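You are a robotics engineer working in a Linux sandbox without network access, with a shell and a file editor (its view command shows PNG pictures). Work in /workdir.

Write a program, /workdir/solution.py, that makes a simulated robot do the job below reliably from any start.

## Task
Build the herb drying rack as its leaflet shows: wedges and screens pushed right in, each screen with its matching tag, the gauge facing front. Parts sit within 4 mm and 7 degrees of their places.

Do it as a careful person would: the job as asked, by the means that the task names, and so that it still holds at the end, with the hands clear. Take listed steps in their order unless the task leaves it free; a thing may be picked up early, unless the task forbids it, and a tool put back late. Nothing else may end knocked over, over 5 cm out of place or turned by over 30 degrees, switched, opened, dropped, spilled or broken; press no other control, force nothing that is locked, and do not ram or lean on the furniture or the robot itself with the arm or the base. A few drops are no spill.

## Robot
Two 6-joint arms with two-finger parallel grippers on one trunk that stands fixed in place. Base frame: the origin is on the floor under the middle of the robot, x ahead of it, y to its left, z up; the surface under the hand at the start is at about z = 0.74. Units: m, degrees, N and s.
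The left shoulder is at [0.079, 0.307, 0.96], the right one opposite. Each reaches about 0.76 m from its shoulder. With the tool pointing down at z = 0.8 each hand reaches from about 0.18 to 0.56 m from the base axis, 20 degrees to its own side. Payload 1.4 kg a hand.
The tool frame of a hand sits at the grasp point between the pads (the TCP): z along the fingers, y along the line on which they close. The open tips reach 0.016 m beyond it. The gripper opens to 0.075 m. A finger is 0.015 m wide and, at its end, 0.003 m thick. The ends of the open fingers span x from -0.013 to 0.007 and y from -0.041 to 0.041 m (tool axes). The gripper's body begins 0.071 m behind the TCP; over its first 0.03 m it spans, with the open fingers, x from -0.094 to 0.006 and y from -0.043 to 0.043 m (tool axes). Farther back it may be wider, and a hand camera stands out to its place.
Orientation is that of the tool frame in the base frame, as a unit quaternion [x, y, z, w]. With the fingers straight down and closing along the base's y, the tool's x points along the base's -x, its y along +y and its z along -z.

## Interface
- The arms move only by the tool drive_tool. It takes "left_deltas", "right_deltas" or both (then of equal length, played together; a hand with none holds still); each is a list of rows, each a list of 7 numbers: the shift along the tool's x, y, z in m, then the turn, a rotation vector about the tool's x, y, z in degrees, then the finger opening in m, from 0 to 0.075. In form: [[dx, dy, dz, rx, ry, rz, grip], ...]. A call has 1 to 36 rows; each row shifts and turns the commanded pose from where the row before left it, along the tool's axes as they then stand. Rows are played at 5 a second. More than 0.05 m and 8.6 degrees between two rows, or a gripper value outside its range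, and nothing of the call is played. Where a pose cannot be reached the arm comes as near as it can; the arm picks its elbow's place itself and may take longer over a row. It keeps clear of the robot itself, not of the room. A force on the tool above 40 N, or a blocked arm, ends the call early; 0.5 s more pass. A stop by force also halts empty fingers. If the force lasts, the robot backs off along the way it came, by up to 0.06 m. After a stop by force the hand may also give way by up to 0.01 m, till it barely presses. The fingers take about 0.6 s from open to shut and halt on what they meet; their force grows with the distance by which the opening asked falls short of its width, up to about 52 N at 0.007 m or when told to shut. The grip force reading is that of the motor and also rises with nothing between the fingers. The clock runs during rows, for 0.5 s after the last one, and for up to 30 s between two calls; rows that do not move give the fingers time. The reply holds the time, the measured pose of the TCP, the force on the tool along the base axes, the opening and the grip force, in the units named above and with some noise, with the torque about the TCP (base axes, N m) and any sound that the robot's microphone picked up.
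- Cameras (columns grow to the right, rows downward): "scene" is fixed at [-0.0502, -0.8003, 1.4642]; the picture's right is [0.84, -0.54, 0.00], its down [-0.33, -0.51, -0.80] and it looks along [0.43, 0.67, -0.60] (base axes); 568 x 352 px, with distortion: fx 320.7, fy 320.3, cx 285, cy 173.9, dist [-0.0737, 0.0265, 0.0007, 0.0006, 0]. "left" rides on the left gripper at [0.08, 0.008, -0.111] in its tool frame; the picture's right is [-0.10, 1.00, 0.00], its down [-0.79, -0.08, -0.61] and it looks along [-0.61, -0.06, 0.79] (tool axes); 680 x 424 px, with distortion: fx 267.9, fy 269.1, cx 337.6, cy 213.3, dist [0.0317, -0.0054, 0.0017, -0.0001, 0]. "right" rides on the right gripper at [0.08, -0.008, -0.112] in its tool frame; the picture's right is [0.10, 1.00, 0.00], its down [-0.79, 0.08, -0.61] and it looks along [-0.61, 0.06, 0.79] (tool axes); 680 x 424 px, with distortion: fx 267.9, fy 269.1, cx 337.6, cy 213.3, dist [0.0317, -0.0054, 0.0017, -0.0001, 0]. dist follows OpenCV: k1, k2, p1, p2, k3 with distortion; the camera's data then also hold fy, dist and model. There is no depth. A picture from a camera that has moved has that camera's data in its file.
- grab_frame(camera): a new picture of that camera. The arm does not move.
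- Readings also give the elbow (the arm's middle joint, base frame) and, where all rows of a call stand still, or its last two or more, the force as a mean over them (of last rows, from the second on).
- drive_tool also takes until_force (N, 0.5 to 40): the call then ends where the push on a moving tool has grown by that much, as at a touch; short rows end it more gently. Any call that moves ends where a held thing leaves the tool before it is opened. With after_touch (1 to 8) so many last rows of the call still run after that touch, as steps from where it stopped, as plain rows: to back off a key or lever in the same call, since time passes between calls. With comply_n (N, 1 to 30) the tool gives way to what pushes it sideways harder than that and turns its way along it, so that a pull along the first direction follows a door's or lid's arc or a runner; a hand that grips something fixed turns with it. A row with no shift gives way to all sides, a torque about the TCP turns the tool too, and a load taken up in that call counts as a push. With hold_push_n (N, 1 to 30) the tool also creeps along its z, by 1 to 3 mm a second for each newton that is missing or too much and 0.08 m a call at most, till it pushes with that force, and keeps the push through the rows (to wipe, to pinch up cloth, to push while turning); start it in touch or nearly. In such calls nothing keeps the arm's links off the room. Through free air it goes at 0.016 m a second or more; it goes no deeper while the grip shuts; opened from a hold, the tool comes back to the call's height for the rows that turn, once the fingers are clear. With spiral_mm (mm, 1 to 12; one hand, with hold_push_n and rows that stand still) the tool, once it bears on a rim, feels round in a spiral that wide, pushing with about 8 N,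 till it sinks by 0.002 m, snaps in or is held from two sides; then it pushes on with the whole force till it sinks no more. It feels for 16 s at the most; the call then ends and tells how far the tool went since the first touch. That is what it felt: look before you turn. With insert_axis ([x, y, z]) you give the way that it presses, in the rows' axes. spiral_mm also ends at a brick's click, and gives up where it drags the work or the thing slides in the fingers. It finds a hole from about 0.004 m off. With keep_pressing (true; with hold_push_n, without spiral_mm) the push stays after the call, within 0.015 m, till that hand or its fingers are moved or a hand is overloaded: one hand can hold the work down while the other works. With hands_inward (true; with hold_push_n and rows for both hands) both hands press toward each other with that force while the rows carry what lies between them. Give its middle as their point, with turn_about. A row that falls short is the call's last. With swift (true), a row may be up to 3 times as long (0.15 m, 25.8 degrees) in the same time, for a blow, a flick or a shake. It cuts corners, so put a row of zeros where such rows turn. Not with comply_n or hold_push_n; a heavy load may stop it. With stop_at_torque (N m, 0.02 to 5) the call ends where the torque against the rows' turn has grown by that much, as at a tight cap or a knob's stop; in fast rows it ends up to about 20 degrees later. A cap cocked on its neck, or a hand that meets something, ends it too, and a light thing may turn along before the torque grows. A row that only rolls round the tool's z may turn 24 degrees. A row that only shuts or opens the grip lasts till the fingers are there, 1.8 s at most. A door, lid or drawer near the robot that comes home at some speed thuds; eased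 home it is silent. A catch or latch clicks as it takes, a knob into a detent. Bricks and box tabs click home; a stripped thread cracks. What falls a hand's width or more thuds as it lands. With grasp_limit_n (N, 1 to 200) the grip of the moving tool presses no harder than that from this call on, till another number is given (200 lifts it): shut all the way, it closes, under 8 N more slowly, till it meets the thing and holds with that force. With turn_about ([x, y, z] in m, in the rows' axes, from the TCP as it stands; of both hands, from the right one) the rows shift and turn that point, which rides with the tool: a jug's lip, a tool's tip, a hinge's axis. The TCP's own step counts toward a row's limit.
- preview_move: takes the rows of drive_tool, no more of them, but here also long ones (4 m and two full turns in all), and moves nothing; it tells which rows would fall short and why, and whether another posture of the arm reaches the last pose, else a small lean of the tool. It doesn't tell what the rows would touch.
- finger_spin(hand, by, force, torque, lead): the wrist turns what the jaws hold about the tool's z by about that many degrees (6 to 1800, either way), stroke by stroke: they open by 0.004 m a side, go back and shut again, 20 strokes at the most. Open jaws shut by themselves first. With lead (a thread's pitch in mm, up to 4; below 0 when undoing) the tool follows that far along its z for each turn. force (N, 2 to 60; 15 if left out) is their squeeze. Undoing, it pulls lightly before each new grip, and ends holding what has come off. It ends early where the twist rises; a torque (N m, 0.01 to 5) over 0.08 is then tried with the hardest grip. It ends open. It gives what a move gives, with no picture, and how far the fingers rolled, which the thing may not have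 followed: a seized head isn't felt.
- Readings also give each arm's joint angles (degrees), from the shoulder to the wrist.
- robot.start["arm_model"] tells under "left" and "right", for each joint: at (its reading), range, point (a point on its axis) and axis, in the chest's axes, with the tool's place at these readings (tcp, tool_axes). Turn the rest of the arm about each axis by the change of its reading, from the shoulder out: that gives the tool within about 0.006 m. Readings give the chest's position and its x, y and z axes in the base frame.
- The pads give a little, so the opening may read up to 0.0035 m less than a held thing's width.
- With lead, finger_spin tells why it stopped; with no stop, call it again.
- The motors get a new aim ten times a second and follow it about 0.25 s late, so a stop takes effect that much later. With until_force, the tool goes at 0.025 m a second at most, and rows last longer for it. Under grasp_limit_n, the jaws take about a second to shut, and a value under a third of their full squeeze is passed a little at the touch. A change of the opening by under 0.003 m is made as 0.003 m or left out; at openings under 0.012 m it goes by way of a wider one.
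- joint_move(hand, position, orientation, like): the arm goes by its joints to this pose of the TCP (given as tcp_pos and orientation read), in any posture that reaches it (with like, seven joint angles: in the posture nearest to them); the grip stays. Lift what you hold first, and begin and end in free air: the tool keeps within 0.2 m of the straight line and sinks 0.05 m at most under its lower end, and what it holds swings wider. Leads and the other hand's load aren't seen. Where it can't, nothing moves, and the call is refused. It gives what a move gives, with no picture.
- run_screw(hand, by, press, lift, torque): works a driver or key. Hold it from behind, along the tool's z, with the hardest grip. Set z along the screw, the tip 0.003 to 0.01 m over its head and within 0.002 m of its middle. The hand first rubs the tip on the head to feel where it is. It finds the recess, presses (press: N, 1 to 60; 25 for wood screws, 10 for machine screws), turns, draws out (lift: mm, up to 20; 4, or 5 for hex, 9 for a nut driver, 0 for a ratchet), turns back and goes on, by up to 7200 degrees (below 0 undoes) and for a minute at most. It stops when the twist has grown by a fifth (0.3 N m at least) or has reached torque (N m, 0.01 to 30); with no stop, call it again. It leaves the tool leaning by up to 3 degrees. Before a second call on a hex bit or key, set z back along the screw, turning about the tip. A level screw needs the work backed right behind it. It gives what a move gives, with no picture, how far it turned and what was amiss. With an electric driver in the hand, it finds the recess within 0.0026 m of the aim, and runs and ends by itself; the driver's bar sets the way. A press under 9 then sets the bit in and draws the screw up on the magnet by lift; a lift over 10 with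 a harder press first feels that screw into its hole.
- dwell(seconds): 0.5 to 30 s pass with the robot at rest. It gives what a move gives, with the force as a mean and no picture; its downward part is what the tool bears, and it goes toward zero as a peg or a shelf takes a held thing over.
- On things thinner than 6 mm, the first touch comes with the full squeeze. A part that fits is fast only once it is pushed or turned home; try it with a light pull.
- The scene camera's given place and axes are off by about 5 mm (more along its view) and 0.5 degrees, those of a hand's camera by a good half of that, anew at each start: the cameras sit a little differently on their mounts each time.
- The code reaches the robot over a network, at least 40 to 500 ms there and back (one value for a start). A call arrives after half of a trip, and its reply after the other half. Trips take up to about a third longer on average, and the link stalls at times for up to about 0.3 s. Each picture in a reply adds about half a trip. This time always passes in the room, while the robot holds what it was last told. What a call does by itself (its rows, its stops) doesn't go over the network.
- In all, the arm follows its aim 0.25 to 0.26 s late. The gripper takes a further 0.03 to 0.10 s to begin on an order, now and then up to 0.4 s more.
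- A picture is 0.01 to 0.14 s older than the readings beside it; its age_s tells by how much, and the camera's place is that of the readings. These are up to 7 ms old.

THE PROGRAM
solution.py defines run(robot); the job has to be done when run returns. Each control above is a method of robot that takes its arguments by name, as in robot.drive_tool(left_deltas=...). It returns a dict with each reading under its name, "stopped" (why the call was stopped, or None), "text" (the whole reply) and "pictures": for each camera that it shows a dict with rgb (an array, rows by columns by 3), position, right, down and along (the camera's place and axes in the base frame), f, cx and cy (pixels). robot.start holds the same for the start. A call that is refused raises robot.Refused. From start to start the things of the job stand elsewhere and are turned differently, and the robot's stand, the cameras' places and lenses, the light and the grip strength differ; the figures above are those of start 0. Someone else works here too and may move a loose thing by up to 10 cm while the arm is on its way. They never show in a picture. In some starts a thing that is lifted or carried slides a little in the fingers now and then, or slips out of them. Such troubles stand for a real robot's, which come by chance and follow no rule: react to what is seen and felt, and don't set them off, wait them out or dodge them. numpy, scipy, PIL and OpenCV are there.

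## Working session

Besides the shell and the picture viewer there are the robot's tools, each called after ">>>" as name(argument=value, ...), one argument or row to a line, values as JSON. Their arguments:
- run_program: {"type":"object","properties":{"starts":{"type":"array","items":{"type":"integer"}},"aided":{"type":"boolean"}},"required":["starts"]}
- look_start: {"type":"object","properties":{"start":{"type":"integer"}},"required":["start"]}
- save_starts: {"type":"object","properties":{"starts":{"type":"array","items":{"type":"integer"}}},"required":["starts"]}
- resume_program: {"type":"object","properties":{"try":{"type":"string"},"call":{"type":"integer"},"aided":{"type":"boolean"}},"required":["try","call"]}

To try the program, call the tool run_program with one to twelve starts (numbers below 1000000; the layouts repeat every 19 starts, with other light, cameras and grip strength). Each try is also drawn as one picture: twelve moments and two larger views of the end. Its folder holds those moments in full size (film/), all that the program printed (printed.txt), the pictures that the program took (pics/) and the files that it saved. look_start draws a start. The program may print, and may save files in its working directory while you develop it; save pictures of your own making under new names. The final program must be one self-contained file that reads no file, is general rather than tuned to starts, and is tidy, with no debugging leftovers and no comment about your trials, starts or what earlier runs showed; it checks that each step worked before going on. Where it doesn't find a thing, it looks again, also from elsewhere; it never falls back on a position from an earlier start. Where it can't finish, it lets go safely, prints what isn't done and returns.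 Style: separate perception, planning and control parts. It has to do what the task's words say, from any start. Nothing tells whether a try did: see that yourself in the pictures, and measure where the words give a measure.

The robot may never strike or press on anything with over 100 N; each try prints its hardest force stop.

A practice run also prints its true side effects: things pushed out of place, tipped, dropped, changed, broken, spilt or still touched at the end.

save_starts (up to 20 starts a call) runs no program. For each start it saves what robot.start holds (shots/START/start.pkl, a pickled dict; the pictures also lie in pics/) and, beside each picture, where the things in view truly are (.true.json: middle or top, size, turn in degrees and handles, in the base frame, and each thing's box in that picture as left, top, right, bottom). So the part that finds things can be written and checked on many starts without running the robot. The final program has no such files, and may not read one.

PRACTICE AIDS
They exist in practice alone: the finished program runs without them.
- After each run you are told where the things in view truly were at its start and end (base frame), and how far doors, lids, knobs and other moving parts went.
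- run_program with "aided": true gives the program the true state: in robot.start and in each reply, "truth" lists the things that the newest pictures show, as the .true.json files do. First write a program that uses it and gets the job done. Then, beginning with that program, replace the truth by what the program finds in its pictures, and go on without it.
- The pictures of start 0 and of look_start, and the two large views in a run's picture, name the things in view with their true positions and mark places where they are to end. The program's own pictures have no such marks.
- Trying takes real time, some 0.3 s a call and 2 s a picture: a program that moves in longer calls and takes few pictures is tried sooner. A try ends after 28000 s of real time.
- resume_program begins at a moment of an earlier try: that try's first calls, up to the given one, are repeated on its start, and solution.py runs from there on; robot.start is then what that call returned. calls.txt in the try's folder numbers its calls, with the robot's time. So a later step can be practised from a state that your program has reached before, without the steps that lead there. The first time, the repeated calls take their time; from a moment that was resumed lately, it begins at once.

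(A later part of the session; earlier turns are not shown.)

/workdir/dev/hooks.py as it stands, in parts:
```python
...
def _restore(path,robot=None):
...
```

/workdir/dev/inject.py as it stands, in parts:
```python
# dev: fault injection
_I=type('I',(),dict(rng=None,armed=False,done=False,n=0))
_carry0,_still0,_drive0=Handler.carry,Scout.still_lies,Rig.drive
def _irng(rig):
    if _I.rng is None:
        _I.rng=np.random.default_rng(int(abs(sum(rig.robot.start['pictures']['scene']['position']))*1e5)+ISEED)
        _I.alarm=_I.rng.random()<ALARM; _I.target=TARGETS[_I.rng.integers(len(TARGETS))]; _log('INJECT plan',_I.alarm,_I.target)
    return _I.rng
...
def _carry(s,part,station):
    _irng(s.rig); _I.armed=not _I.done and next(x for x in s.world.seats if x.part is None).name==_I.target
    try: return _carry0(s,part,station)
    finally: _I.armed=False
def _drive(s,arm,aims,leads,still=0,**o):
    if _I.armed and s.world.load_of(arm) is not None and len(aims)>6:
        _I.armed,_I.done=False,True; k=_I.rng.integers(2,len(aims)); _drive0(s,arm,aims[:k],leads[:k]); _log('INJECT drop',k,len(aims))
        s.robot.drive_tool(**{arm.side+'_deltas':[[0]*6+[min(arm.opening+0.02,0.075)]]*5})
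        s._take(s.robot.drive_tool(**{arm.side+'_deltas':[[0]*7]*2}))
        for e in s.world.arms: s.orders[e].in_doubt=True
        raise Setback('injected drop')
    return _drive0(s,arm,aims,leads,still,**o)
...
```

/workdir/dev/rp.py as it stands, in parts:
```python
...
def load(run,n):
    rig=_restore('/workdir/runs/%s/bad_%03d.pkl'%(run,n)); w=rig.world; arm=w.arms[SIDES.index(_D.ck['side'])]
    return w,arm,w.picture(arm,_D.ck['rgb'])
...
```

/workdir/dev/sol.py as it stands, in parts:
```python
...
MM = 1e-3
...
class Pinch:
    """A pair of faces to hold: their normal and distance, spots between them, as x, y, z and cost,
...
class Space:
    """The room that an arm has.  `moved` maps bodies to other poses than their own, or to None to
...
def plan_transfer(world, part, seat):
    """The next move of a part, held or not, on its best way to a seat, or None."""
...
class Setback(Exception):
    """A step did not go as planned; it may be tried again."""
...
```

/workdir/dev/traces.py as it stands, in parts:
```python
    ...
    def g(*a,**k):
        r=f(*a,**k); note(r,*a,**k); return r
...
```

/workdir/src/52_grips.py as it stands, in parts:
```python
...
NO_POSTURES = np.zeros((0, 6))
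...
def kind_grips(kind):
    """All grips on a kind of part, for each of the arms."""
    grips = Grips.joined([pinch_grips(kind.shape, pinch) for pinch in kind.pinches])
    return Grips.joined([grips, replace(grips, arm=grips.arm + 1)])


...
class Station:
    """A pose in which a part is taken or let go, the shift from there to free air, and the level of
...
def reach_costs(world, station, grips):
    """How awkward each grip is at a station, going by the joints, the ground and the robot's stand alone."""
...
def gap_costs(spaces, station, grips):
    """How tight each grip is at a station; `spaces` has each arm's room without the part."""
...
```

```bash
cd /workdir; for s in 209 210 222; do echo == $s; grep -h "INJECT drop\|examine\|shove\| plan " runs/053_start$s/log.txt | grep -v "path" | cut -c7-100 | sed 's/  */ /g' | sed -n '5,16p'; ls runs/053_start$s/*.pkl | sed 's/.*\///' | tr '\n' ' '; done; python3 - <<'E'
import cv2,numpy as np
ims=[cv2.imread('/workdir/runs/053_start%d/film.png'%s)[600:,:640] for s in (209,210,222)]
cv2.imwrite('/workdir/v/a.png',np.hstack(ims))
E
```

```text
== 209
c26 examine top bar (49.8 -330.0 0.0|-90.2 -0.0 0.0)
c28 examine gauge (80.0 -395.0 5.0|0.0 0.0 0.0)
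c32 examine wedge (-165.1 -372.3 -0.0|-149.6 -0.3 1.5)
c36 examine wedge (-13.9 -454.5 -12.3|-58.2 -0.0 0.0)
c40 plan side frame l8 c0.17 (78.7 337.1 194.2|0.8 -80.1 -0.8) > (64.2 -72.3 198.1|-0.0 -80.
c40 plan side frame l8 c2.07 (45.6 392.6 169.0|-0.8 -85.4 0.9) > (-160.9 45.9 284.6|-164.0 -
c42 INJECT plan True right frame
c50 examine side frame (90.0 337.0 22.0|0.0 0.0 0.0)
c56 plan side frame l8 c0.67 (78.1 337.4 194.4|0.6 -80.1 -0.5) > (64.2 -72.2 198.1|-0.0 -80.
c56 plan side frame l8 c2.07 (59.5 393.0 191.4|0.0 -30.3 -0.0) > (-50.4 59.7 320.0|-124.2 -4
c67 INJECT drop 10 26
c80 examine side frame (138.1 212.4 24.0|-45.8 1.4 -98.4)
bad_026.pkl ck_00_c40.pkl ck_01_c137.pkl ck_round_c357.pkl start.pkl == 210
c27 examine top bar (-8.3 -420.2 0.0|-153.3 -0.0 0.0)
c29 examine gauge (80.0 -395.0 5.0|0.0 0.0 0.0)
c33 examine wedge (-126.5 -425.2 -0.3|-114.5 -0.0 0.0)
c37 examine wedge (-182.6 -334.7 -5.4|146.4 0.0 -90.0)
c41 plan side frame l8 c0.16 (78.6 336.9 195.0|-0.4 -75.2 0.6) > (65.2 -72.4 199.0|0.1 -75.0
c41 plan side frame l8 c2.09 (40.4 392.7 176.3|-0.5 -45.6 0.1) > (-28.7 215.9 329.2|-113.3 -
c43 INJECT plan True right frame
c53 examine side frame (90.0 337.0 22.0|0.0 0.0 0.0)
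c55 plan side frame r8 c0.24 (53.7 337.2 192.9|-1.5 -85.2 1.6) > (39.9 -72.4 197.0|0.1 -85.0
c55 plan side frame l8 c2.09 (40.6 392.8 176.8|-0.3 -40.6 0.1) > (-90.9 209.8 343.9|-117.5 -
c69 INJECT drop 15 26
c82 examine side frame (243.3 60.6 4.8|-157.8 -1.8 87.5)
bad_105.pkl bad_125.pkl bad_144.pkl ck_00_c41.pkl ck_round_c385.pkl start.pkl == 222
c28 examine top bar (-35.3 -396.6 0.0|-8.9 -0.0 -0.0)
c30 examine gauge (80.0 -395.0 5.0|0.0 0.0 0.0)
c34 examine wedge (-136.5 -315.3 -0.3|82.6 -0.0 -0.0)
c38 examine wedge (71.8 -317.5 -0.3|110.4 -0.0 0.0)
c42 plan side frame l8 c0.22 (78.5 336.8 192.5|-160.0 -89.9 160.1) > (64.1 -72.5 196.1|-0.0 
c42 plan side frame l8 c2.09 (41.2 393.1 176.4|-0.1 -45.3 -0.1) > (-133.1 72.6 284.3|-151.4 
c44 INJECT plan True right frame
c52 examine side frame (90.0 337.0 22.0|0.0 0.0 0.0)
c54 plan side frame l8 c0.32 (40.5 337.1 172.2|-0.5 -75.3 0.4) > (26.5 -72.4 176.7|-0.0 -75.
c54 plan side frame l8 c2.07 (59.3 393.0 192.2|-0.1 -25.4 -0.0) > (-51.4 90.1 303.8|-119.7 -
c63 INJECT drop 21 26
c76 examine side frame (282.5 -28.4 44.0|106.0 87.8 -27.6)
bad_066.pkl bad_135.pkl ck_00_c42.pkl ck_path222_c345.pkl ck_path224_c345.pkl ck_path226_c345.pkl ck_path229_c345.pkl ck_path231_c345.pkl ck_path234_c345.pkl ck_path237_c345.pkl ck_round_c386.pkl start.pkl 
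```

View /workdir/v/a.png

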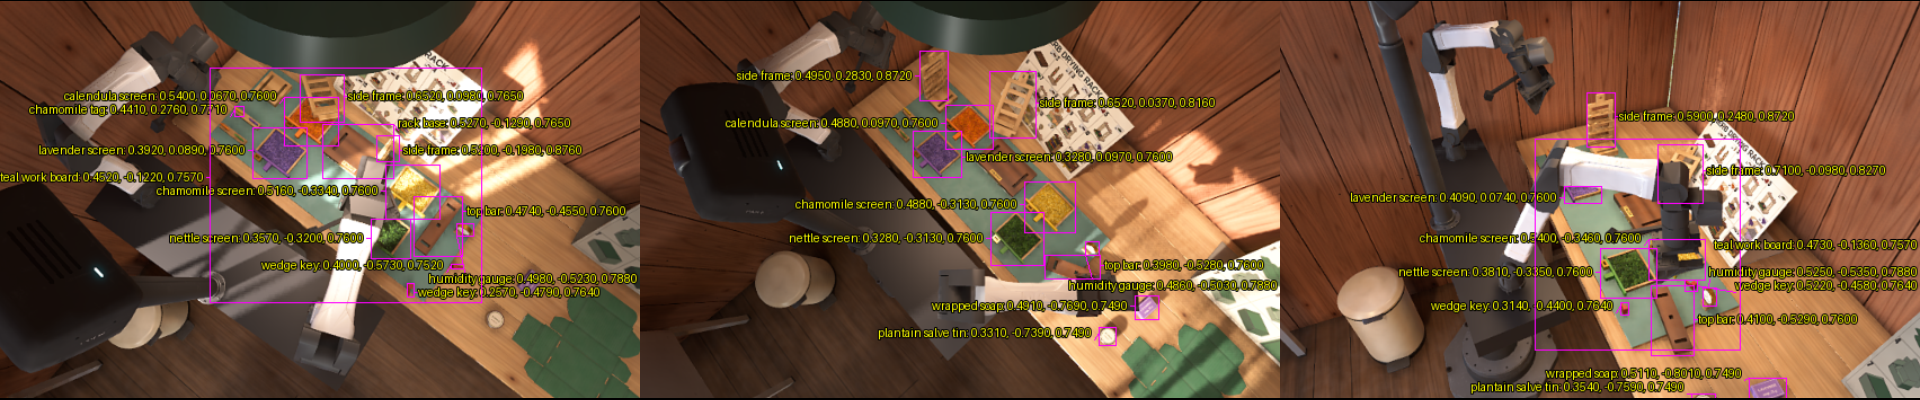

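```bash
cd /workdir; sed -n '1,120p;164,400p' src/52_grips.py
```

```text
# ==================================================================================================
# Planning: grips, and the way of a part to its seat
# ==================================================================================================

SPARE_OPENING = 10 * MM     # by how much the fingers are wider than a part when they pass it
APPROACH = 24 * MM          # the straight last stretch of a hand's way to a grip
LIFT = 26 * MM
HOVER = 7 * MM              # how far from the mouth of its seat a part is brought
PAD_POINTS = np.array([(x, 0, z) for z in range(-8, 16, 2) for x in range(6, min(z, 15) - 19, -2)]) * MM
LEAST_ROOM, GOOD_ROOM = 2.5 * DEG, 12 * DEG
LEAST_GAP, GOOD_GAP = 0.7 * MM, 6 * MM
FAILURE_COST, REGRIP_COST, HANDOVER_COST, CLOSENESS_COST, CLASH_COST = 0.5, 1.0, 1.6, 1.0, 100.0
MISTRUST = 0.04
HANDS_APART, FINGERS_APART = 20 * MM, 3.5 * MM
LETTING_GO_HEIGHTS = np.array([0, 3, 7, 12, 20, 30, 45]) * MM
SHOVE_LENGTHS = 30 * MM, 70 * MM
FIRM_HOLD, WEAK_HOLD = 12, 2        # pad points on a part
NO_POSTURES = np.zeros((0, 6))


@dataclass
class Grips:
    """One grip or many: the tool's pose in the part's axes, the width held, the length of the straight
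    approach, a cost, and the index of the arm."""
    tool: np.ndarray
    width: np.ndarray
    approach: np.ndarray
    cost: np.ndarray
    arm: np.ndarray

    def __len__(self):
        return len(self.cost)

    def __getitem__(self, chosen):
        return Grips(*(values[chosen] for values in vars(self).values()))

    @staticmethod
    def joined(groups):
        return Grips(*map(np.concatenate, zip(*(vars(group).values() for group in groups))))


def pad_cover(shape, tool, width):
    """How many pad points of the finger with fewer lie on a shape."""
    return min((box_distance(transform(tool, PAD_POINTS + side * (width / 2 - 1.5 * MM) * Y), shape.boxes).min(1) < 0).sum()
               for side in (1, -1))


def pinch_grips(shape, pinch):
    """The grips on a pair of faces in which the hand is clear of the rest of the shape."""
    width, spots, solids = pinch.width * MM, np.array(pinch.spots, float), Solids([(np.eye(4), shape.boxes)])
    facing = np.array([make_pose(rotation=aligning(Y, side * pinch.normal)) for side in (1, -1)])
    turned = facing[:, None] @ turn(Y, np.arange(0, 360, 5) * DEG)
    tools = (make_pose(spots[:, :3] * MM)[:, None, None, None] @ turned[:, :, None] @ make_pose(-PAD_SPOTS)).reshape(-1, 4, 4)
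    count = len(tools)
    grips = Grips(tools, np.full(count, width), np.full(count, APPROACH), np.repeat(spots[:, 3], count // len(spots)), np.zeros(count, int))

    def clear(opening, back, gap):
        points, radii = hand_spheres(opening)
        tools = grips.tool @ make_pose(np.multiply.outer(back, -Z))
        return np.concatenate([solids.clearance(transform(batch, points), radii, 2 * gap) > gap for batch in batches(tools)])

    for spare, back in ((4 * MM, 0), (SPARE_OPENING, 0), (SPARE_OPENING, APPROACH)):
        grips = grips[clear(width + spare, back, 1 * MM)]
    for _ in range(5):
        grips.approach += 15 * MM * ~clear(0.0, grips.approach, 7 * MM)
    covers = np.array([pad_cover(shape, tool, width) for tool in grips.tool])
    grips.cost += FIRM_HOLD / np.maximum(covers, 1) + grips.approach
    return grips[covers >= (WEAK_HOLD + 1 if pinch.by_tips else FIRM_HOLD)]


def present_grip(part):
    """A held part's grip as it has turned out, and how many pad points it has on the part."""
    grip = part.grip
    in_plane = pose_twist(invert(grip.tool @ PAD) @ invert(part.value) @ PAD) * (1, 0, 1, 0, 1, 0)
    cover = pad_cover(part.shape, grip.tool @ PAD @ twist_pose(in_plane) @ invert(PAD), grip.width)
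    return replace(grip, tool=invert(part.value), cost=FIRM_HOLD / max(cover, 1)), cover


@cache
def kind_grips(kind):
    """All grips on a kind of part, for each of the arms."""
    grips = Grips.joined([pinch_grips(kind.shape, pinch) for pinch in kind.pinches])
    return Grips.joined([grips, replace(grips, arm=grips.arm + 1)])


@dataclass(eq=False)
class Station:
    """A pose in which a part is taken or let go, the shift from there to free air, and the level of
    the ground.  At a seat, `short` is how far the part then still has to be pushed, and `attitude` how
    it is turned from the seat's axes; in the air, it goes from hand to hand."""
    pose: np.ndarray
    out: np.ndarray
    cost: float = 0.0
    floor: float = TABLE_LEVEL
    seat: Seat = None
    short: float = 0.0
    attitude: np.ndarray = None
    in_air: bool = False

    def approach(self, grips):
        return grips.approach + SELF_CLEARANCE * self.in_air

    def tool_poses(self, grips):
        """For each grip, the tool's poses from the approach with open fingers to free air with the part."""
        there, back = self.pose @ grips.tool, np.multiply.outer(self.approach(grips), -Z)
        return np.stack([there @ make_pose(back), there @ make_pose(back / 2), there,
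                         shifted(there, self.out / 3), shifted(there, self.out)], -3)


@dataclass
class Transfer:
    """One move of a part in one grip; `cost` counts the onward moves to its seat as well."""
    arm: Arm
    grip: Grips
    source: Station
    target: Station
    cost: float
    onward: object = None


def resting_stations(world, part, count=260):
    """Free places on the board, and ways to lie there, for a part that has to be gripped anew."""
    shape, rng, tries = part.shape, world.rng, 20 * count
    ways = [(pose, steady) for pose, steady in shape.rests if pose[2, 2] > 0.99 or not part.kind.level]
    picks = rng.integers(len(ways), size=tries)
    rests, steadiness = (np.array(column)[picks] for column in zip(*ways))
    places = rng.uniform(-1, 1, (tries, 3)) * (world.board.shape.bounds[0, 3:] - 20 * MM) * (1, 1, 0)
    poses = make_pose(places) @ turn(Z, rng.uniform(-np.pi, np.pi, tries)) @ rests
    outline = np.vstack([shape.faces.thinned(150).points, shape.probes + (19 if shape.small else 2) * MM * unit(shape.probes - shape.centre)])
    footing = shape.mass_centre + 0.6 * (shape.corners - shape.mass_centre) + 10 * MM * unit(shape.corners - shape.mass_centre)
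    free = Ground(world, part, generous=True).under(transform(poses, outline)).max(1) < 1 * MM
    free &= Ground(world, part).under(transform(poses, footing)).min(1) > -1 * MM
    return [Station(pose, LIFT * Z, REGRIP_COST + (8 * DEG / steady) ** 2, 0.0)
            for pose, steady in zip(poses[free][:count], steadiness[free])]


def handover_stations(world, part, solids, count=200):
    """Poses in free air, between the arms, for a part to change hands in."""
    rng, shape = world.rng, part.shape
    turns = turn(Z, rng.uniform(-np.pi, np.pi, 3 * count))
    if not (part.kind.level and part.pose[2, 2] > 0.7):
        turns = turns @ turn(X, np.arccos(rng.uniform(-1, 1, 3 * count))) @ turns[::-1]
    places = rng.uniform((0.3, -0.12, 0.88), (0.5, 0.12, 1.1), (3 * count, 3))
    poses = world.robot.pose @ make_pose(places) @ turns @ make_pose(-shape.centre)
    free = solids.clearance(transform(poses, shape.probes), np.zeros(len(shape.probes))) > 0.9 * AMPLE
    return [Station(pose, 0 * Z, HANDOVER_COST, in_air=True) for pose in poses[free][:count]]


def shortfall_cost(value, least, good):
    return np.where(value > least, 0.6 * np.clip((good - value) / (good - least), 0, 1) ** 2, np.inf)


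def reach_costs(world, station, grips):
    """How awkward each grip is at a station, going by the joints, the ground and the robot's stand alone."""
    costs = np.full(len(grips), np.inf)
    heights = station.pose[2] @ grips.tool
    lowest = (heights[:, :3] @ HAND_OUTLINE.T).min(1) + heights[:, 3] - np.abs(heights[:, 1]) * grips.width / 2
    cameras = transform(invert(world.robot.pose) @ station.pose, place_of(grips.tool, CAMERA_SPHERE[:3]))
    free = (lowest > station.floor + LEAST_GAP) & (box_distance(cameras, STAND).min(1) > CAMERA_SPHERE[3])
    for index, arm in enumerate(world.arms):
        chosen = (grips.arm == index) & free
        joints, _ = arm.rough_joints_for(station.tool_poses(grips[chosen])[:, ::2])
        costs[chosen] = shortfall_cost(joint_room(joints).min(1), LEAST_ROOM, GOOD_ROOM)
    return costs


def gap_costs(spaces, station, grips):
    """How tight each grip is at a station; `spaces` has each arm's room without the part."""
    costs = np.zeros(len(grips))
    for index, width in set(zip(grips.arm, grips.width)):
        chosen, space = (grips.arm == index) & (grips.width == width), spaces[index]
        joints = space.arm.joints_for(station.tool_poses(grips[chosen]))
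        gaps = np.hstack([space.clearance(rows.reshape(-1, 6), opening, limit=GOOD_GAP).reshape(len(rows), -1)
                          for rows, opening in ((joints[:, :3], width + SPARE_OPENING), (joints[:, 3:], width))])
        costs[chosen] = shortfall_cost(gaps.min(1), LEAST_GAP, GOOD_GAP)
    return costs


def workable(world, part, station):
    """Whether a held part can be brought to a station as it sits in the fingers."""
    arm, (grip, cover) = part.parent, present_grip(part)
    joints, space = arm.joints_for(station.tool_poses(grip)), Space(world, arm, {part: None}, NO_POSTURES)
    gap = min(space.clearance(joints[:3], grip.width + SPARE_OPENING / 2).min(), space.clearance(joints[3:], grip.width).min())
    return gap > -1 * MM and joint_room(joints).min() > 0 and (cover >= WEAK_HOLD or station.seat is None)


def hand_clashes(grips):
    """For each pair of grips, the cost of two hands having them at once, which is prohibitive where they can't."""
    def nearer(least, centres, radii):
        return np.reshape([sphere_gaps(centres[right], radii, own, radii) < least for own in centres[left]], (len(left), len(right)))

    left, right = (np.flatnonzero(grips.arm == index) for index in (0, 1))
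    lumps = np.array([transform(tool, np.vstack([both_fingers(FINGER_LUMPS[:, :3], width + SPARE_OPENING / 2), HAND_LUMPS[2:, :3]]))
                      for tool, width in zip(grips.tool, grips.width)])
    costs = np.full((len(grips), len(grips)), CLASH_COST)
    costs[np.ix_(left, right)] = nearer(HANDS_APART, transform(grips.tool, HAND_LUMPS[:, :3]), HAND_LUMPS[:, 3]) * (
        CLOSENESS_COST + CLASH_COST * nearer(FINGERS_APART, lumps, np.append(np.tile(FINGER_LUMPS[:, 3], 2), HAND_LUMPS[2:, 3])))
    return np.minimum(costs, costs.T)


class Chains:
    """The ways of moving a part from the first of some stations to one at a seat, with changes of grip
    at the others.  costs has a row for each station and a column for each grip; clearances are added to
    it only as far as they come to matter, and each check at a station makes its unchecked grips seem dearer."""

    def __init__(self, world, part, stations, grips):
        self.world, self.stations, self.grips = world, stations, grips
        self.spaces = [Space(world, arm, {part: None}, NO_POSTURES) for arm in world.arms]
        self.costs = np.array([reach_costs(world, station, grips) for station in stations])
        self.checked, self.mistrust, self.clashes = np.zeros(self.costs.shape, bool), defaultdict(float), None

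    def check(self, station, columns):
        fresh = columns[np.isfinite(self.costs[station, columns]) & ~self.checked[station, columns]]
        self.costs[station, fresh] += gap_costs(self.spaces, self.stations[station], self.grips[fresh]) - self.mistrust[station]
        self.checked[station, fresh] = True
        self.costs[station, ~self.checked[station]] += MISTRUST
        self.mistrust[station] += MISTRUST

    def widen(self, stations):
        """Adds stations for changing grip, and keeps only a varied choice of the grips."""
        rng = self.world.rng
        chosen = set(rng.choice(len(self.grips), 250))
        for station, costs in enumerate(self.costs):
            order, good = np.argsort(costs + self.grips.cost + rng.exponential(2, len(costs))), []
            for some in np.array_split(order[:2400], 8):
                if len(good) < 60:
                    self.check(station, some)
                    good.extend(some[np.isfinite(costs[some])])
            chosen.update(good[:120])
        chosen = sorted(chosen)
        self.grips, self.stations = self.grips[chosen], self.stations + stations
        self.costs = np.vstack([self.costs[:, chosen], *(reach_costs(self.world, station, self.grips) for station in stations)])
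        self.checked, self.clashes = np.pad(self.checked[:, chosen], ((0, len(stations)), (0, 0))), hand_clashes(self.grips)

    def _changes(self, arrived):
        """From the costs of arriving at each station with each grip: for each grip, the least cost of
        going on with it, and the station and the former grip for that."""
        columns = np.arange(len(self.grips))
        former, totals = np.zeros(arrived.shape, int), np.full(arrived.shape, np.inf)
        for row, station in enumerate(self.stations):
            givers = np.flatnonzero(arrived[row] < CLASH_COST)
            if row and station.seat is None and len(givers):
                options = arrived[row, givers, None] + (self.clashes[givers] if station.in_air else 0)
                former[row], totals[row] = givers[options.argmin(0)], options.min(0) + self.costs[row]
        rows = totals.argmin(0)
        return totals[rows, columns] + self.grips.cost, (rows, former[rows, columns])

    def _cheapest(self, most_moves):
        """The cheapest moves, each as the indices of its two stations and its grip, and their cost."""
        extra, ends = np.array([[s.cost] for s in self.stations]), np.array([[s.seat is not None] for s in self.stations])
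        holding, layers, chain, cost = self.costs[0] + self.grips.cost, [], [], CLASH_COST
        while True:
            arrived = holding + self.costs + extra
            target, grip = np.unravel_index(np.where(ends, arrived, np.inf).argmin(), arrived.shape)
            if ends[target] and arrived[target, grip] < cost:
                chain, cost = [], arrived[target, grip]
                for sources, former in reversed(layers):
                    chain.insert(0, (sources[grip], target, grip))
                    target, grip = sources[grip], former[grip]
                chain.insert(0, (0, target, grip))
            if len(layers) + 1 == most_moves:
                return chain, cost
            holding, layer = self._changes(arrived)
            layers.append(layer)

    def _arms_clash(self, station, pair):
        """Whether the arms come too near, but for their fingers while both hold the part."""
        def spheres(grip):
            arm = self.world.arms[grip.arm]
            return coarse_spheres(arm, arm.joints_for(station.tool_poses(grip)[:3:2]), grip.width + SPARE_OPENING)

        (centres, radii), (others, _) = (spheres(self.grips[column]) for column in pair)
        gaps = length(centres[:, None, :, None] - others[:, None]) - radii[0, :, None] - radii[0]
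        gaps[1, 1, len(SPHERE_RADII):, len(SPHERE_RADII):] = np.inf
        return gaps.min() < HANDS_APART

    def _confirm(self, chain):
        """Checks what is still unchecked of a chain and of some like it; returns whether nothing was."""
        confirmed = True
        for source, target, grip in chain:
            pair = [source, target]
            for station in pair if not self.checked[pair, grip].all() else ():
                totals = np.where(self.checked[pair].all(0), np.inf, self.costs[pair].sum(0) + self.grips.cost)
                self.check(station, np.union1d(np.argsort(totals)[:24], grip))
                confirmed = False
        for (_, station, giver), (_, _, taker) in zip(chain, chain[1:]):
            if self.stations[station].in_air and self._arms_clash(self.stations[station], (giver, taker)):
                self.clashes[giver, taker], confirmed = CLASH_COST, False
                self.costs[station] += 0.02
        return confirmed

    def best(self, most_moves, worst=CLASH_COST):
        """The first transfer of the best chain, or None if there is none below some cost."""
        for _ in range(150):
            chain, cost = self._cheapest(most_moves)
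            if cost >= worst:
                break
            if self._confirm(chain):
                transfer = None
                for source, target, column in reversed(chain):
                    grip = self.grips[column]
                    transfer = Transfer(self.world.arms[grip.arm], grip, self.stations[source], self.stations[target], cost, transfer)
                return transfer
        return None


def shunning(grips, failed):
    """The grips, with those made dearer that are like some that have failed."""
    likeness = sum((gap_between(grip.tool, grips.tool)[1] < 12 * DEG) & (grips.arm == grip.arm) for grip in failed)
    return replace(grips, cost=grips.cost + FAILURE_COST * likeness ** 2)


def plan_transfer(world, part, seat):
    """The next move of a part, held or not, on its best way to a seat, or None."""
    grips, start = kind_grips(part.kind), Station(part.pose, (LIFT + part.kind.slack) * Z)
    if part.held:
        grips = Grips.joined([replace(present_grip(part)[0], cost=np.float64(0))[None], grips])
    chains = Chains(world, part, [start, *seat_stations(world, seat)], shunning(grips, seat.failed_grips))
    if part.held:
        shunned, chains.grips.cost[0] = chains.grips.cost[0], 0.0
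        chains.costs[0], chains.checked[:, 0] = np.inf, True
        chains.costs[:, 0] = [0.0] + [shunned if workable(world, part, station) else np.inf for station in chains.stations[1:]]
    direct = chains.best(1)
    if direct is not None and direct.cost < REGRIP_COST + 0.7:
        return direct
    chains.widen(resting_stations(world, part) + handover_stations(world, part, chains.spaces[0].solids))
    return chains.best(3, direct.cost if direct else CLASH_COST) or direct


def plan_in_seat(world, part, kind, start, end, short=0.0):
    stations = [Station(start, 0 * Z), Station(end, (start - end)[:3, 3], seat=part.seat, short=short, attitude=np.eye(4))]
    return Chains(world, part, stations, shunning(kind_grips(kind), part.seat.failed_grips)).best(1)


def plan_push(world, part):
    """How a part that sits badly is set straight and, unless that takes a squeeze, pushed home; or None."""
    short = max(misfit(world, part)[0], 0.0) if part.kind.clamp else 0.0
    return plan_in_seat(world, part, part.kind, part.pose, seat_pose(world, part.seat) @ make_pose(-short * part.kind.way), short)


def plan_squeeze(world, part):
    """How a part is squeezed home, so that the rack ends upright; or None."""
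    start = seat_pose(world, part.seat) @ make_pose(-misfit(world, part)[0] / 2 * part.kind.way)
    return plan_in_seat(world, part, part.kind.clamp, start, world.base.pose @ part.seat.nominal)


def plan_setting_aside(world, part):
    """A station at which a held part can be let go: a resting place, or else one as low as may be."""
    resting = sorted(resting_stations(world, part), key=lambda station: station.cost)
    raised = (replace(station, pose=shifted(station.pose, height * Z)) for height in LETTING_GO_HEIGHTS for station in resting)
    return next((station for station in raised if workable(world, part, station)), None)


def shoving_strokes(world, part, count=3000):
    """Ways in which shut fingers could push a lying part along, as five poses of the tool from free air
    to free air; those first that leave it with the most room."""
    rng, shape, ground = world.rng, part.shape, Ground(world, part, part.centre[2])
```

```bash
cd /workdir/dev; export OMP_NUM_THREADS=1 OPENBLAS_NUM_THREADS=1; sed -n '400,474p' ../src/52_grips.py | head -42; cat > h4.py <<'E'
from rp import *
import rp,glob,time
_D=rp._D; _D.save=False
def show(T): return np.round(T[:3,3]*1e3,1),np.round(Rotation.from_matrix(T[:3,:3]).as_euler('ZYX',degrees=True),1)
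rig=rp._restore(glob.glob('/workdir/runs/053_start209/ck_round*')[0]); w=rig.world
p=[p for p in w.parts[:2] if p.seat is None][0]; p.known=True; print(show(p.pose),p.centre*1e3)
st=Station(p.pose,50*MM*Z); g=kind_grips(p.kind); c=reach_costs(w,st,g); ok=np.flatnonzero(np.isfinite(c)); print(len(g),len(ok),np.unique(g.width[ok],return_counts=True))
sp=[Space(w,a,{p:None},NO_POSTURES) for a in w.arms]
gc=gap_costs(sp,st,g[ok]); print(np.isfinite(gc).sum(), np.unique(g.width[ok][np.isfinite(gc)],return_counts=True))
for s in sp: s.solids.items.pop()
gc=gap_costs(sp,st,g[ok]); print('no leaflet',np.isfinite(gc).sum())
E
python3 h4.py; grep -h "leaflet" ../shots/*/pics/*scene.true.json | head -0; python3 - <<'E'
import glob,json,numpy as np
for d in sorted(glob.glob('/workdir/shots/*'),key=lambda s:int(s.split('/')[-1]))[:19]:
    th={}
    for f in glob.glob(d+'/pics/*.true.json'):
        j=json.load(open(f)); j=j['things'] if isinstance(j,dict) else j
        for t in j: th[t['name']]=t
    b,l=th.get('teal work board'),th.get('herb drying rack leaflet')
    if b and l:
        a=np.radians(b['turn']+90) if 'turn' in b else print(b); v=np.subtract(l['middle'],b['middle'])
        print(d.split('/')[-1],np.round([v[0]*np.cos(a)+v[1]*np.sin(a),-v[0]*np.sin(a)+v[1]*np.cos(a)],3),l['turn']-b['turn'],l['size'],end='; ')
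E
```

```text
    rng, shape, ground = world.rng, part.shape, Ground(world, part, part.centre[2])
    points, middle = transform(part.pose, shape.probes), place_of(part.pose, shape.mass_centre)
    ways = turn(Z, rng.uniform(-np.pi, np.pi, count))[:, :3, 0]
    shifts, back = ways * rng.uniform(*SHOVE_LENGTHS, (count, 1)), make_pose(-APPROACH * Z)
    behind = (*middle[:2], points[:, 2].min() + 1.5 * MM) - ways * (((middle - points) @ ways.T).max(0)[:, None] + SPARE_OPENING)
    tools = aimed_tool(0 * Z, *rng.uniform((-90, -10, -100), (90, 55, 100), (count, 3)).T * DEG)
    tips = transform(tools, both_fingers(finger_corners(FINGER_SECTIONS[:1]), 0.0))
    starts = shifted(tools, behind - np.column_stack([tips.mean(1)[:, :2], tips.min(1)[:, 2]]))
    ends = shifted(starts, shifts)
    poses = np.stack([starts @ back, starts, shifted(starts, shifts / 2), ends, shifted(ends @ back, -SPARE_OPENING * ways)], 1)
    around = middle + shifts[:, None] + rng.normal(0, 20 * MM + shape.radius, (200, 3))
    crowding = np.sqrt(np.abs(ground.under(around))).mean(1) + 0.1 * length(middle + shifts)
    free = np.all([(ground.under(points + share * shifts[:, None]) < points[:, 2] + 2 * MM).all(1) for share in (0.3, 0.6, 1)], 0)
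    return poses[free][np.argsort(crowding[free])]


def plan_shove(world, part):
    """An arm and a stroke for it that gives a lying part more room, or None."""
    spaces = {arm: [Space(world, arm, moved, NO_POSTURES) for moved in ({}, {part: None})] for arm in world.arms}
    for strokes, arm in itertools.product(batches(shoving_strokes(world, part)), world.arms):
        for stroke, joints in zip(strokes, arm.joints_for(strokes) if len(strokes) else ()):
            if joint_room(joints).min() > LEAST_ROOM and all(
                    space.clearance(rows, 0.0).min() > LEAST_GAP for space, rows in zip(spaces[arm], (joints[:2], joints[2:]))):
                return arm, stroke
    return None


class Course:
    """The straight way of a held part to a station at its seat, by the estimate as it stands.
    Distances are counted back from the station."""

    def __init__(self, world, part, station):
        self.world, self.part, self.station, self.seat, kind = world, part, station, station.seat, part.kind
        self.holders = world.holders_of(self.seat)
        self.short, self.mouth = station.short, kind.depth - station.short
        self.tips = np.array(kind.tips) * MM

    @property
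    def way(self):
        return seat_pose(self.world, self.seat)[:3, :3] @ self.part.kind.way

    def pose(self, distance):
(array([125.5, 157.8,  27.8]), array([-37.7,  10.8, -98.2])) [182.  235.6  12.1]
3100 5 (array([0.]), array([5]))
0 (array([], dtype=float64), array([], dtype=int64))
no leaflet 0
```

```bash
cd /workdir/dev; export OMP_NUM_THREADS=1 OPENBLAS_NUM_THREADS=1; sed -i '/^st=Station/,$d' h4.py; cat >> h4.py <<'E'
k=p.kind; k.pinches=k.pinches+[Pinch(X,16,[(s*42,0,z,0.6) for s in (1,-1) for z in (42,)]),Pinch(Y,8,[(s*42,0,z,0.6) for s in (1,-1) for z in (38,76)]+[(x,0,-9,0.8) for x in (-26,0,26)])]
st=Station(p.pose,50*MM*Z); g=kind_grips(p.kind); c=reach_costs(w,st,g); ok=np.flatnonzero(np.isfinite(c)); print(len(g),len(ok),np.unique(g.width[ok]*1e3,return_counts=True))
sp=[Space(w,a,{p:None},NO_POSTURES) for a in w.arms]
gc=gap_costs(sp,st,g[ok]); print(np.isfinite(gc).sum(), np.unique(g.width[ok][np.isfinite(gc)]*1e3,return_counts=True))
t=plan_transfer(w,p,w.seats[1]); print(t and t.cost)
E
python3 h4.py
```

```text
(array([125.5, 157.8,  27.8]), array([-37.7,  10.8, -98.2])) [182.  235.6  12.1]
3724 132 (array([8.]), array([132]))
0 (array([], dtype=float64), array([], dtype=int64))
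None
```

```bash
cd /workdir; python3 - <<'E'
s=open('dev/inject.py').read()
s=s.replace("_I.target=TARGETS[_I.rng.integers(len(TARGETS))]","_I.target=set(map(str,_I.rng.choice(TARGETS,NDROPS,replace=False)))")
s=s.replace("_I.armed=not _I.done and next(x for x in s.world.seats if x.part is None).name==_I.target","_I.now=next(x for x in s.world.seats if x.part is None).name; _I.armed=_I.now in _I.target")
s=s.replace("_I.armed,_I.done=False,True;","_I.armed=False; _I.target.remove(_I.now);").replace("Setback('injected drop')","Setback('injected drop '+_I.now)")
s=s.replace("# dev: fault injection\n","# dev: fault injection\nimport warnings; warnings.simplefilter('ignore')\n")
open('dev/inject.py','w').write(s)
E
./di "NDROPS=2;TARGETS=[s.name for s in leaflet_seats()[2:]]"; python3 dev/lint.py
```

```text
CK=None;STEPS=14;ISEED=0;ALARM=0;NDROPS=2;TARGETS=[s.name for s in leaflet_seats()[2:]]
imports
unused ['run']
attrs {'dwell', 'start', 'drive_tool', 'joint_move', 'grab_frame', 'CELL', 'equations', 'vertices', 'stop', 'Refused'}
lines 3417 longest 142
```

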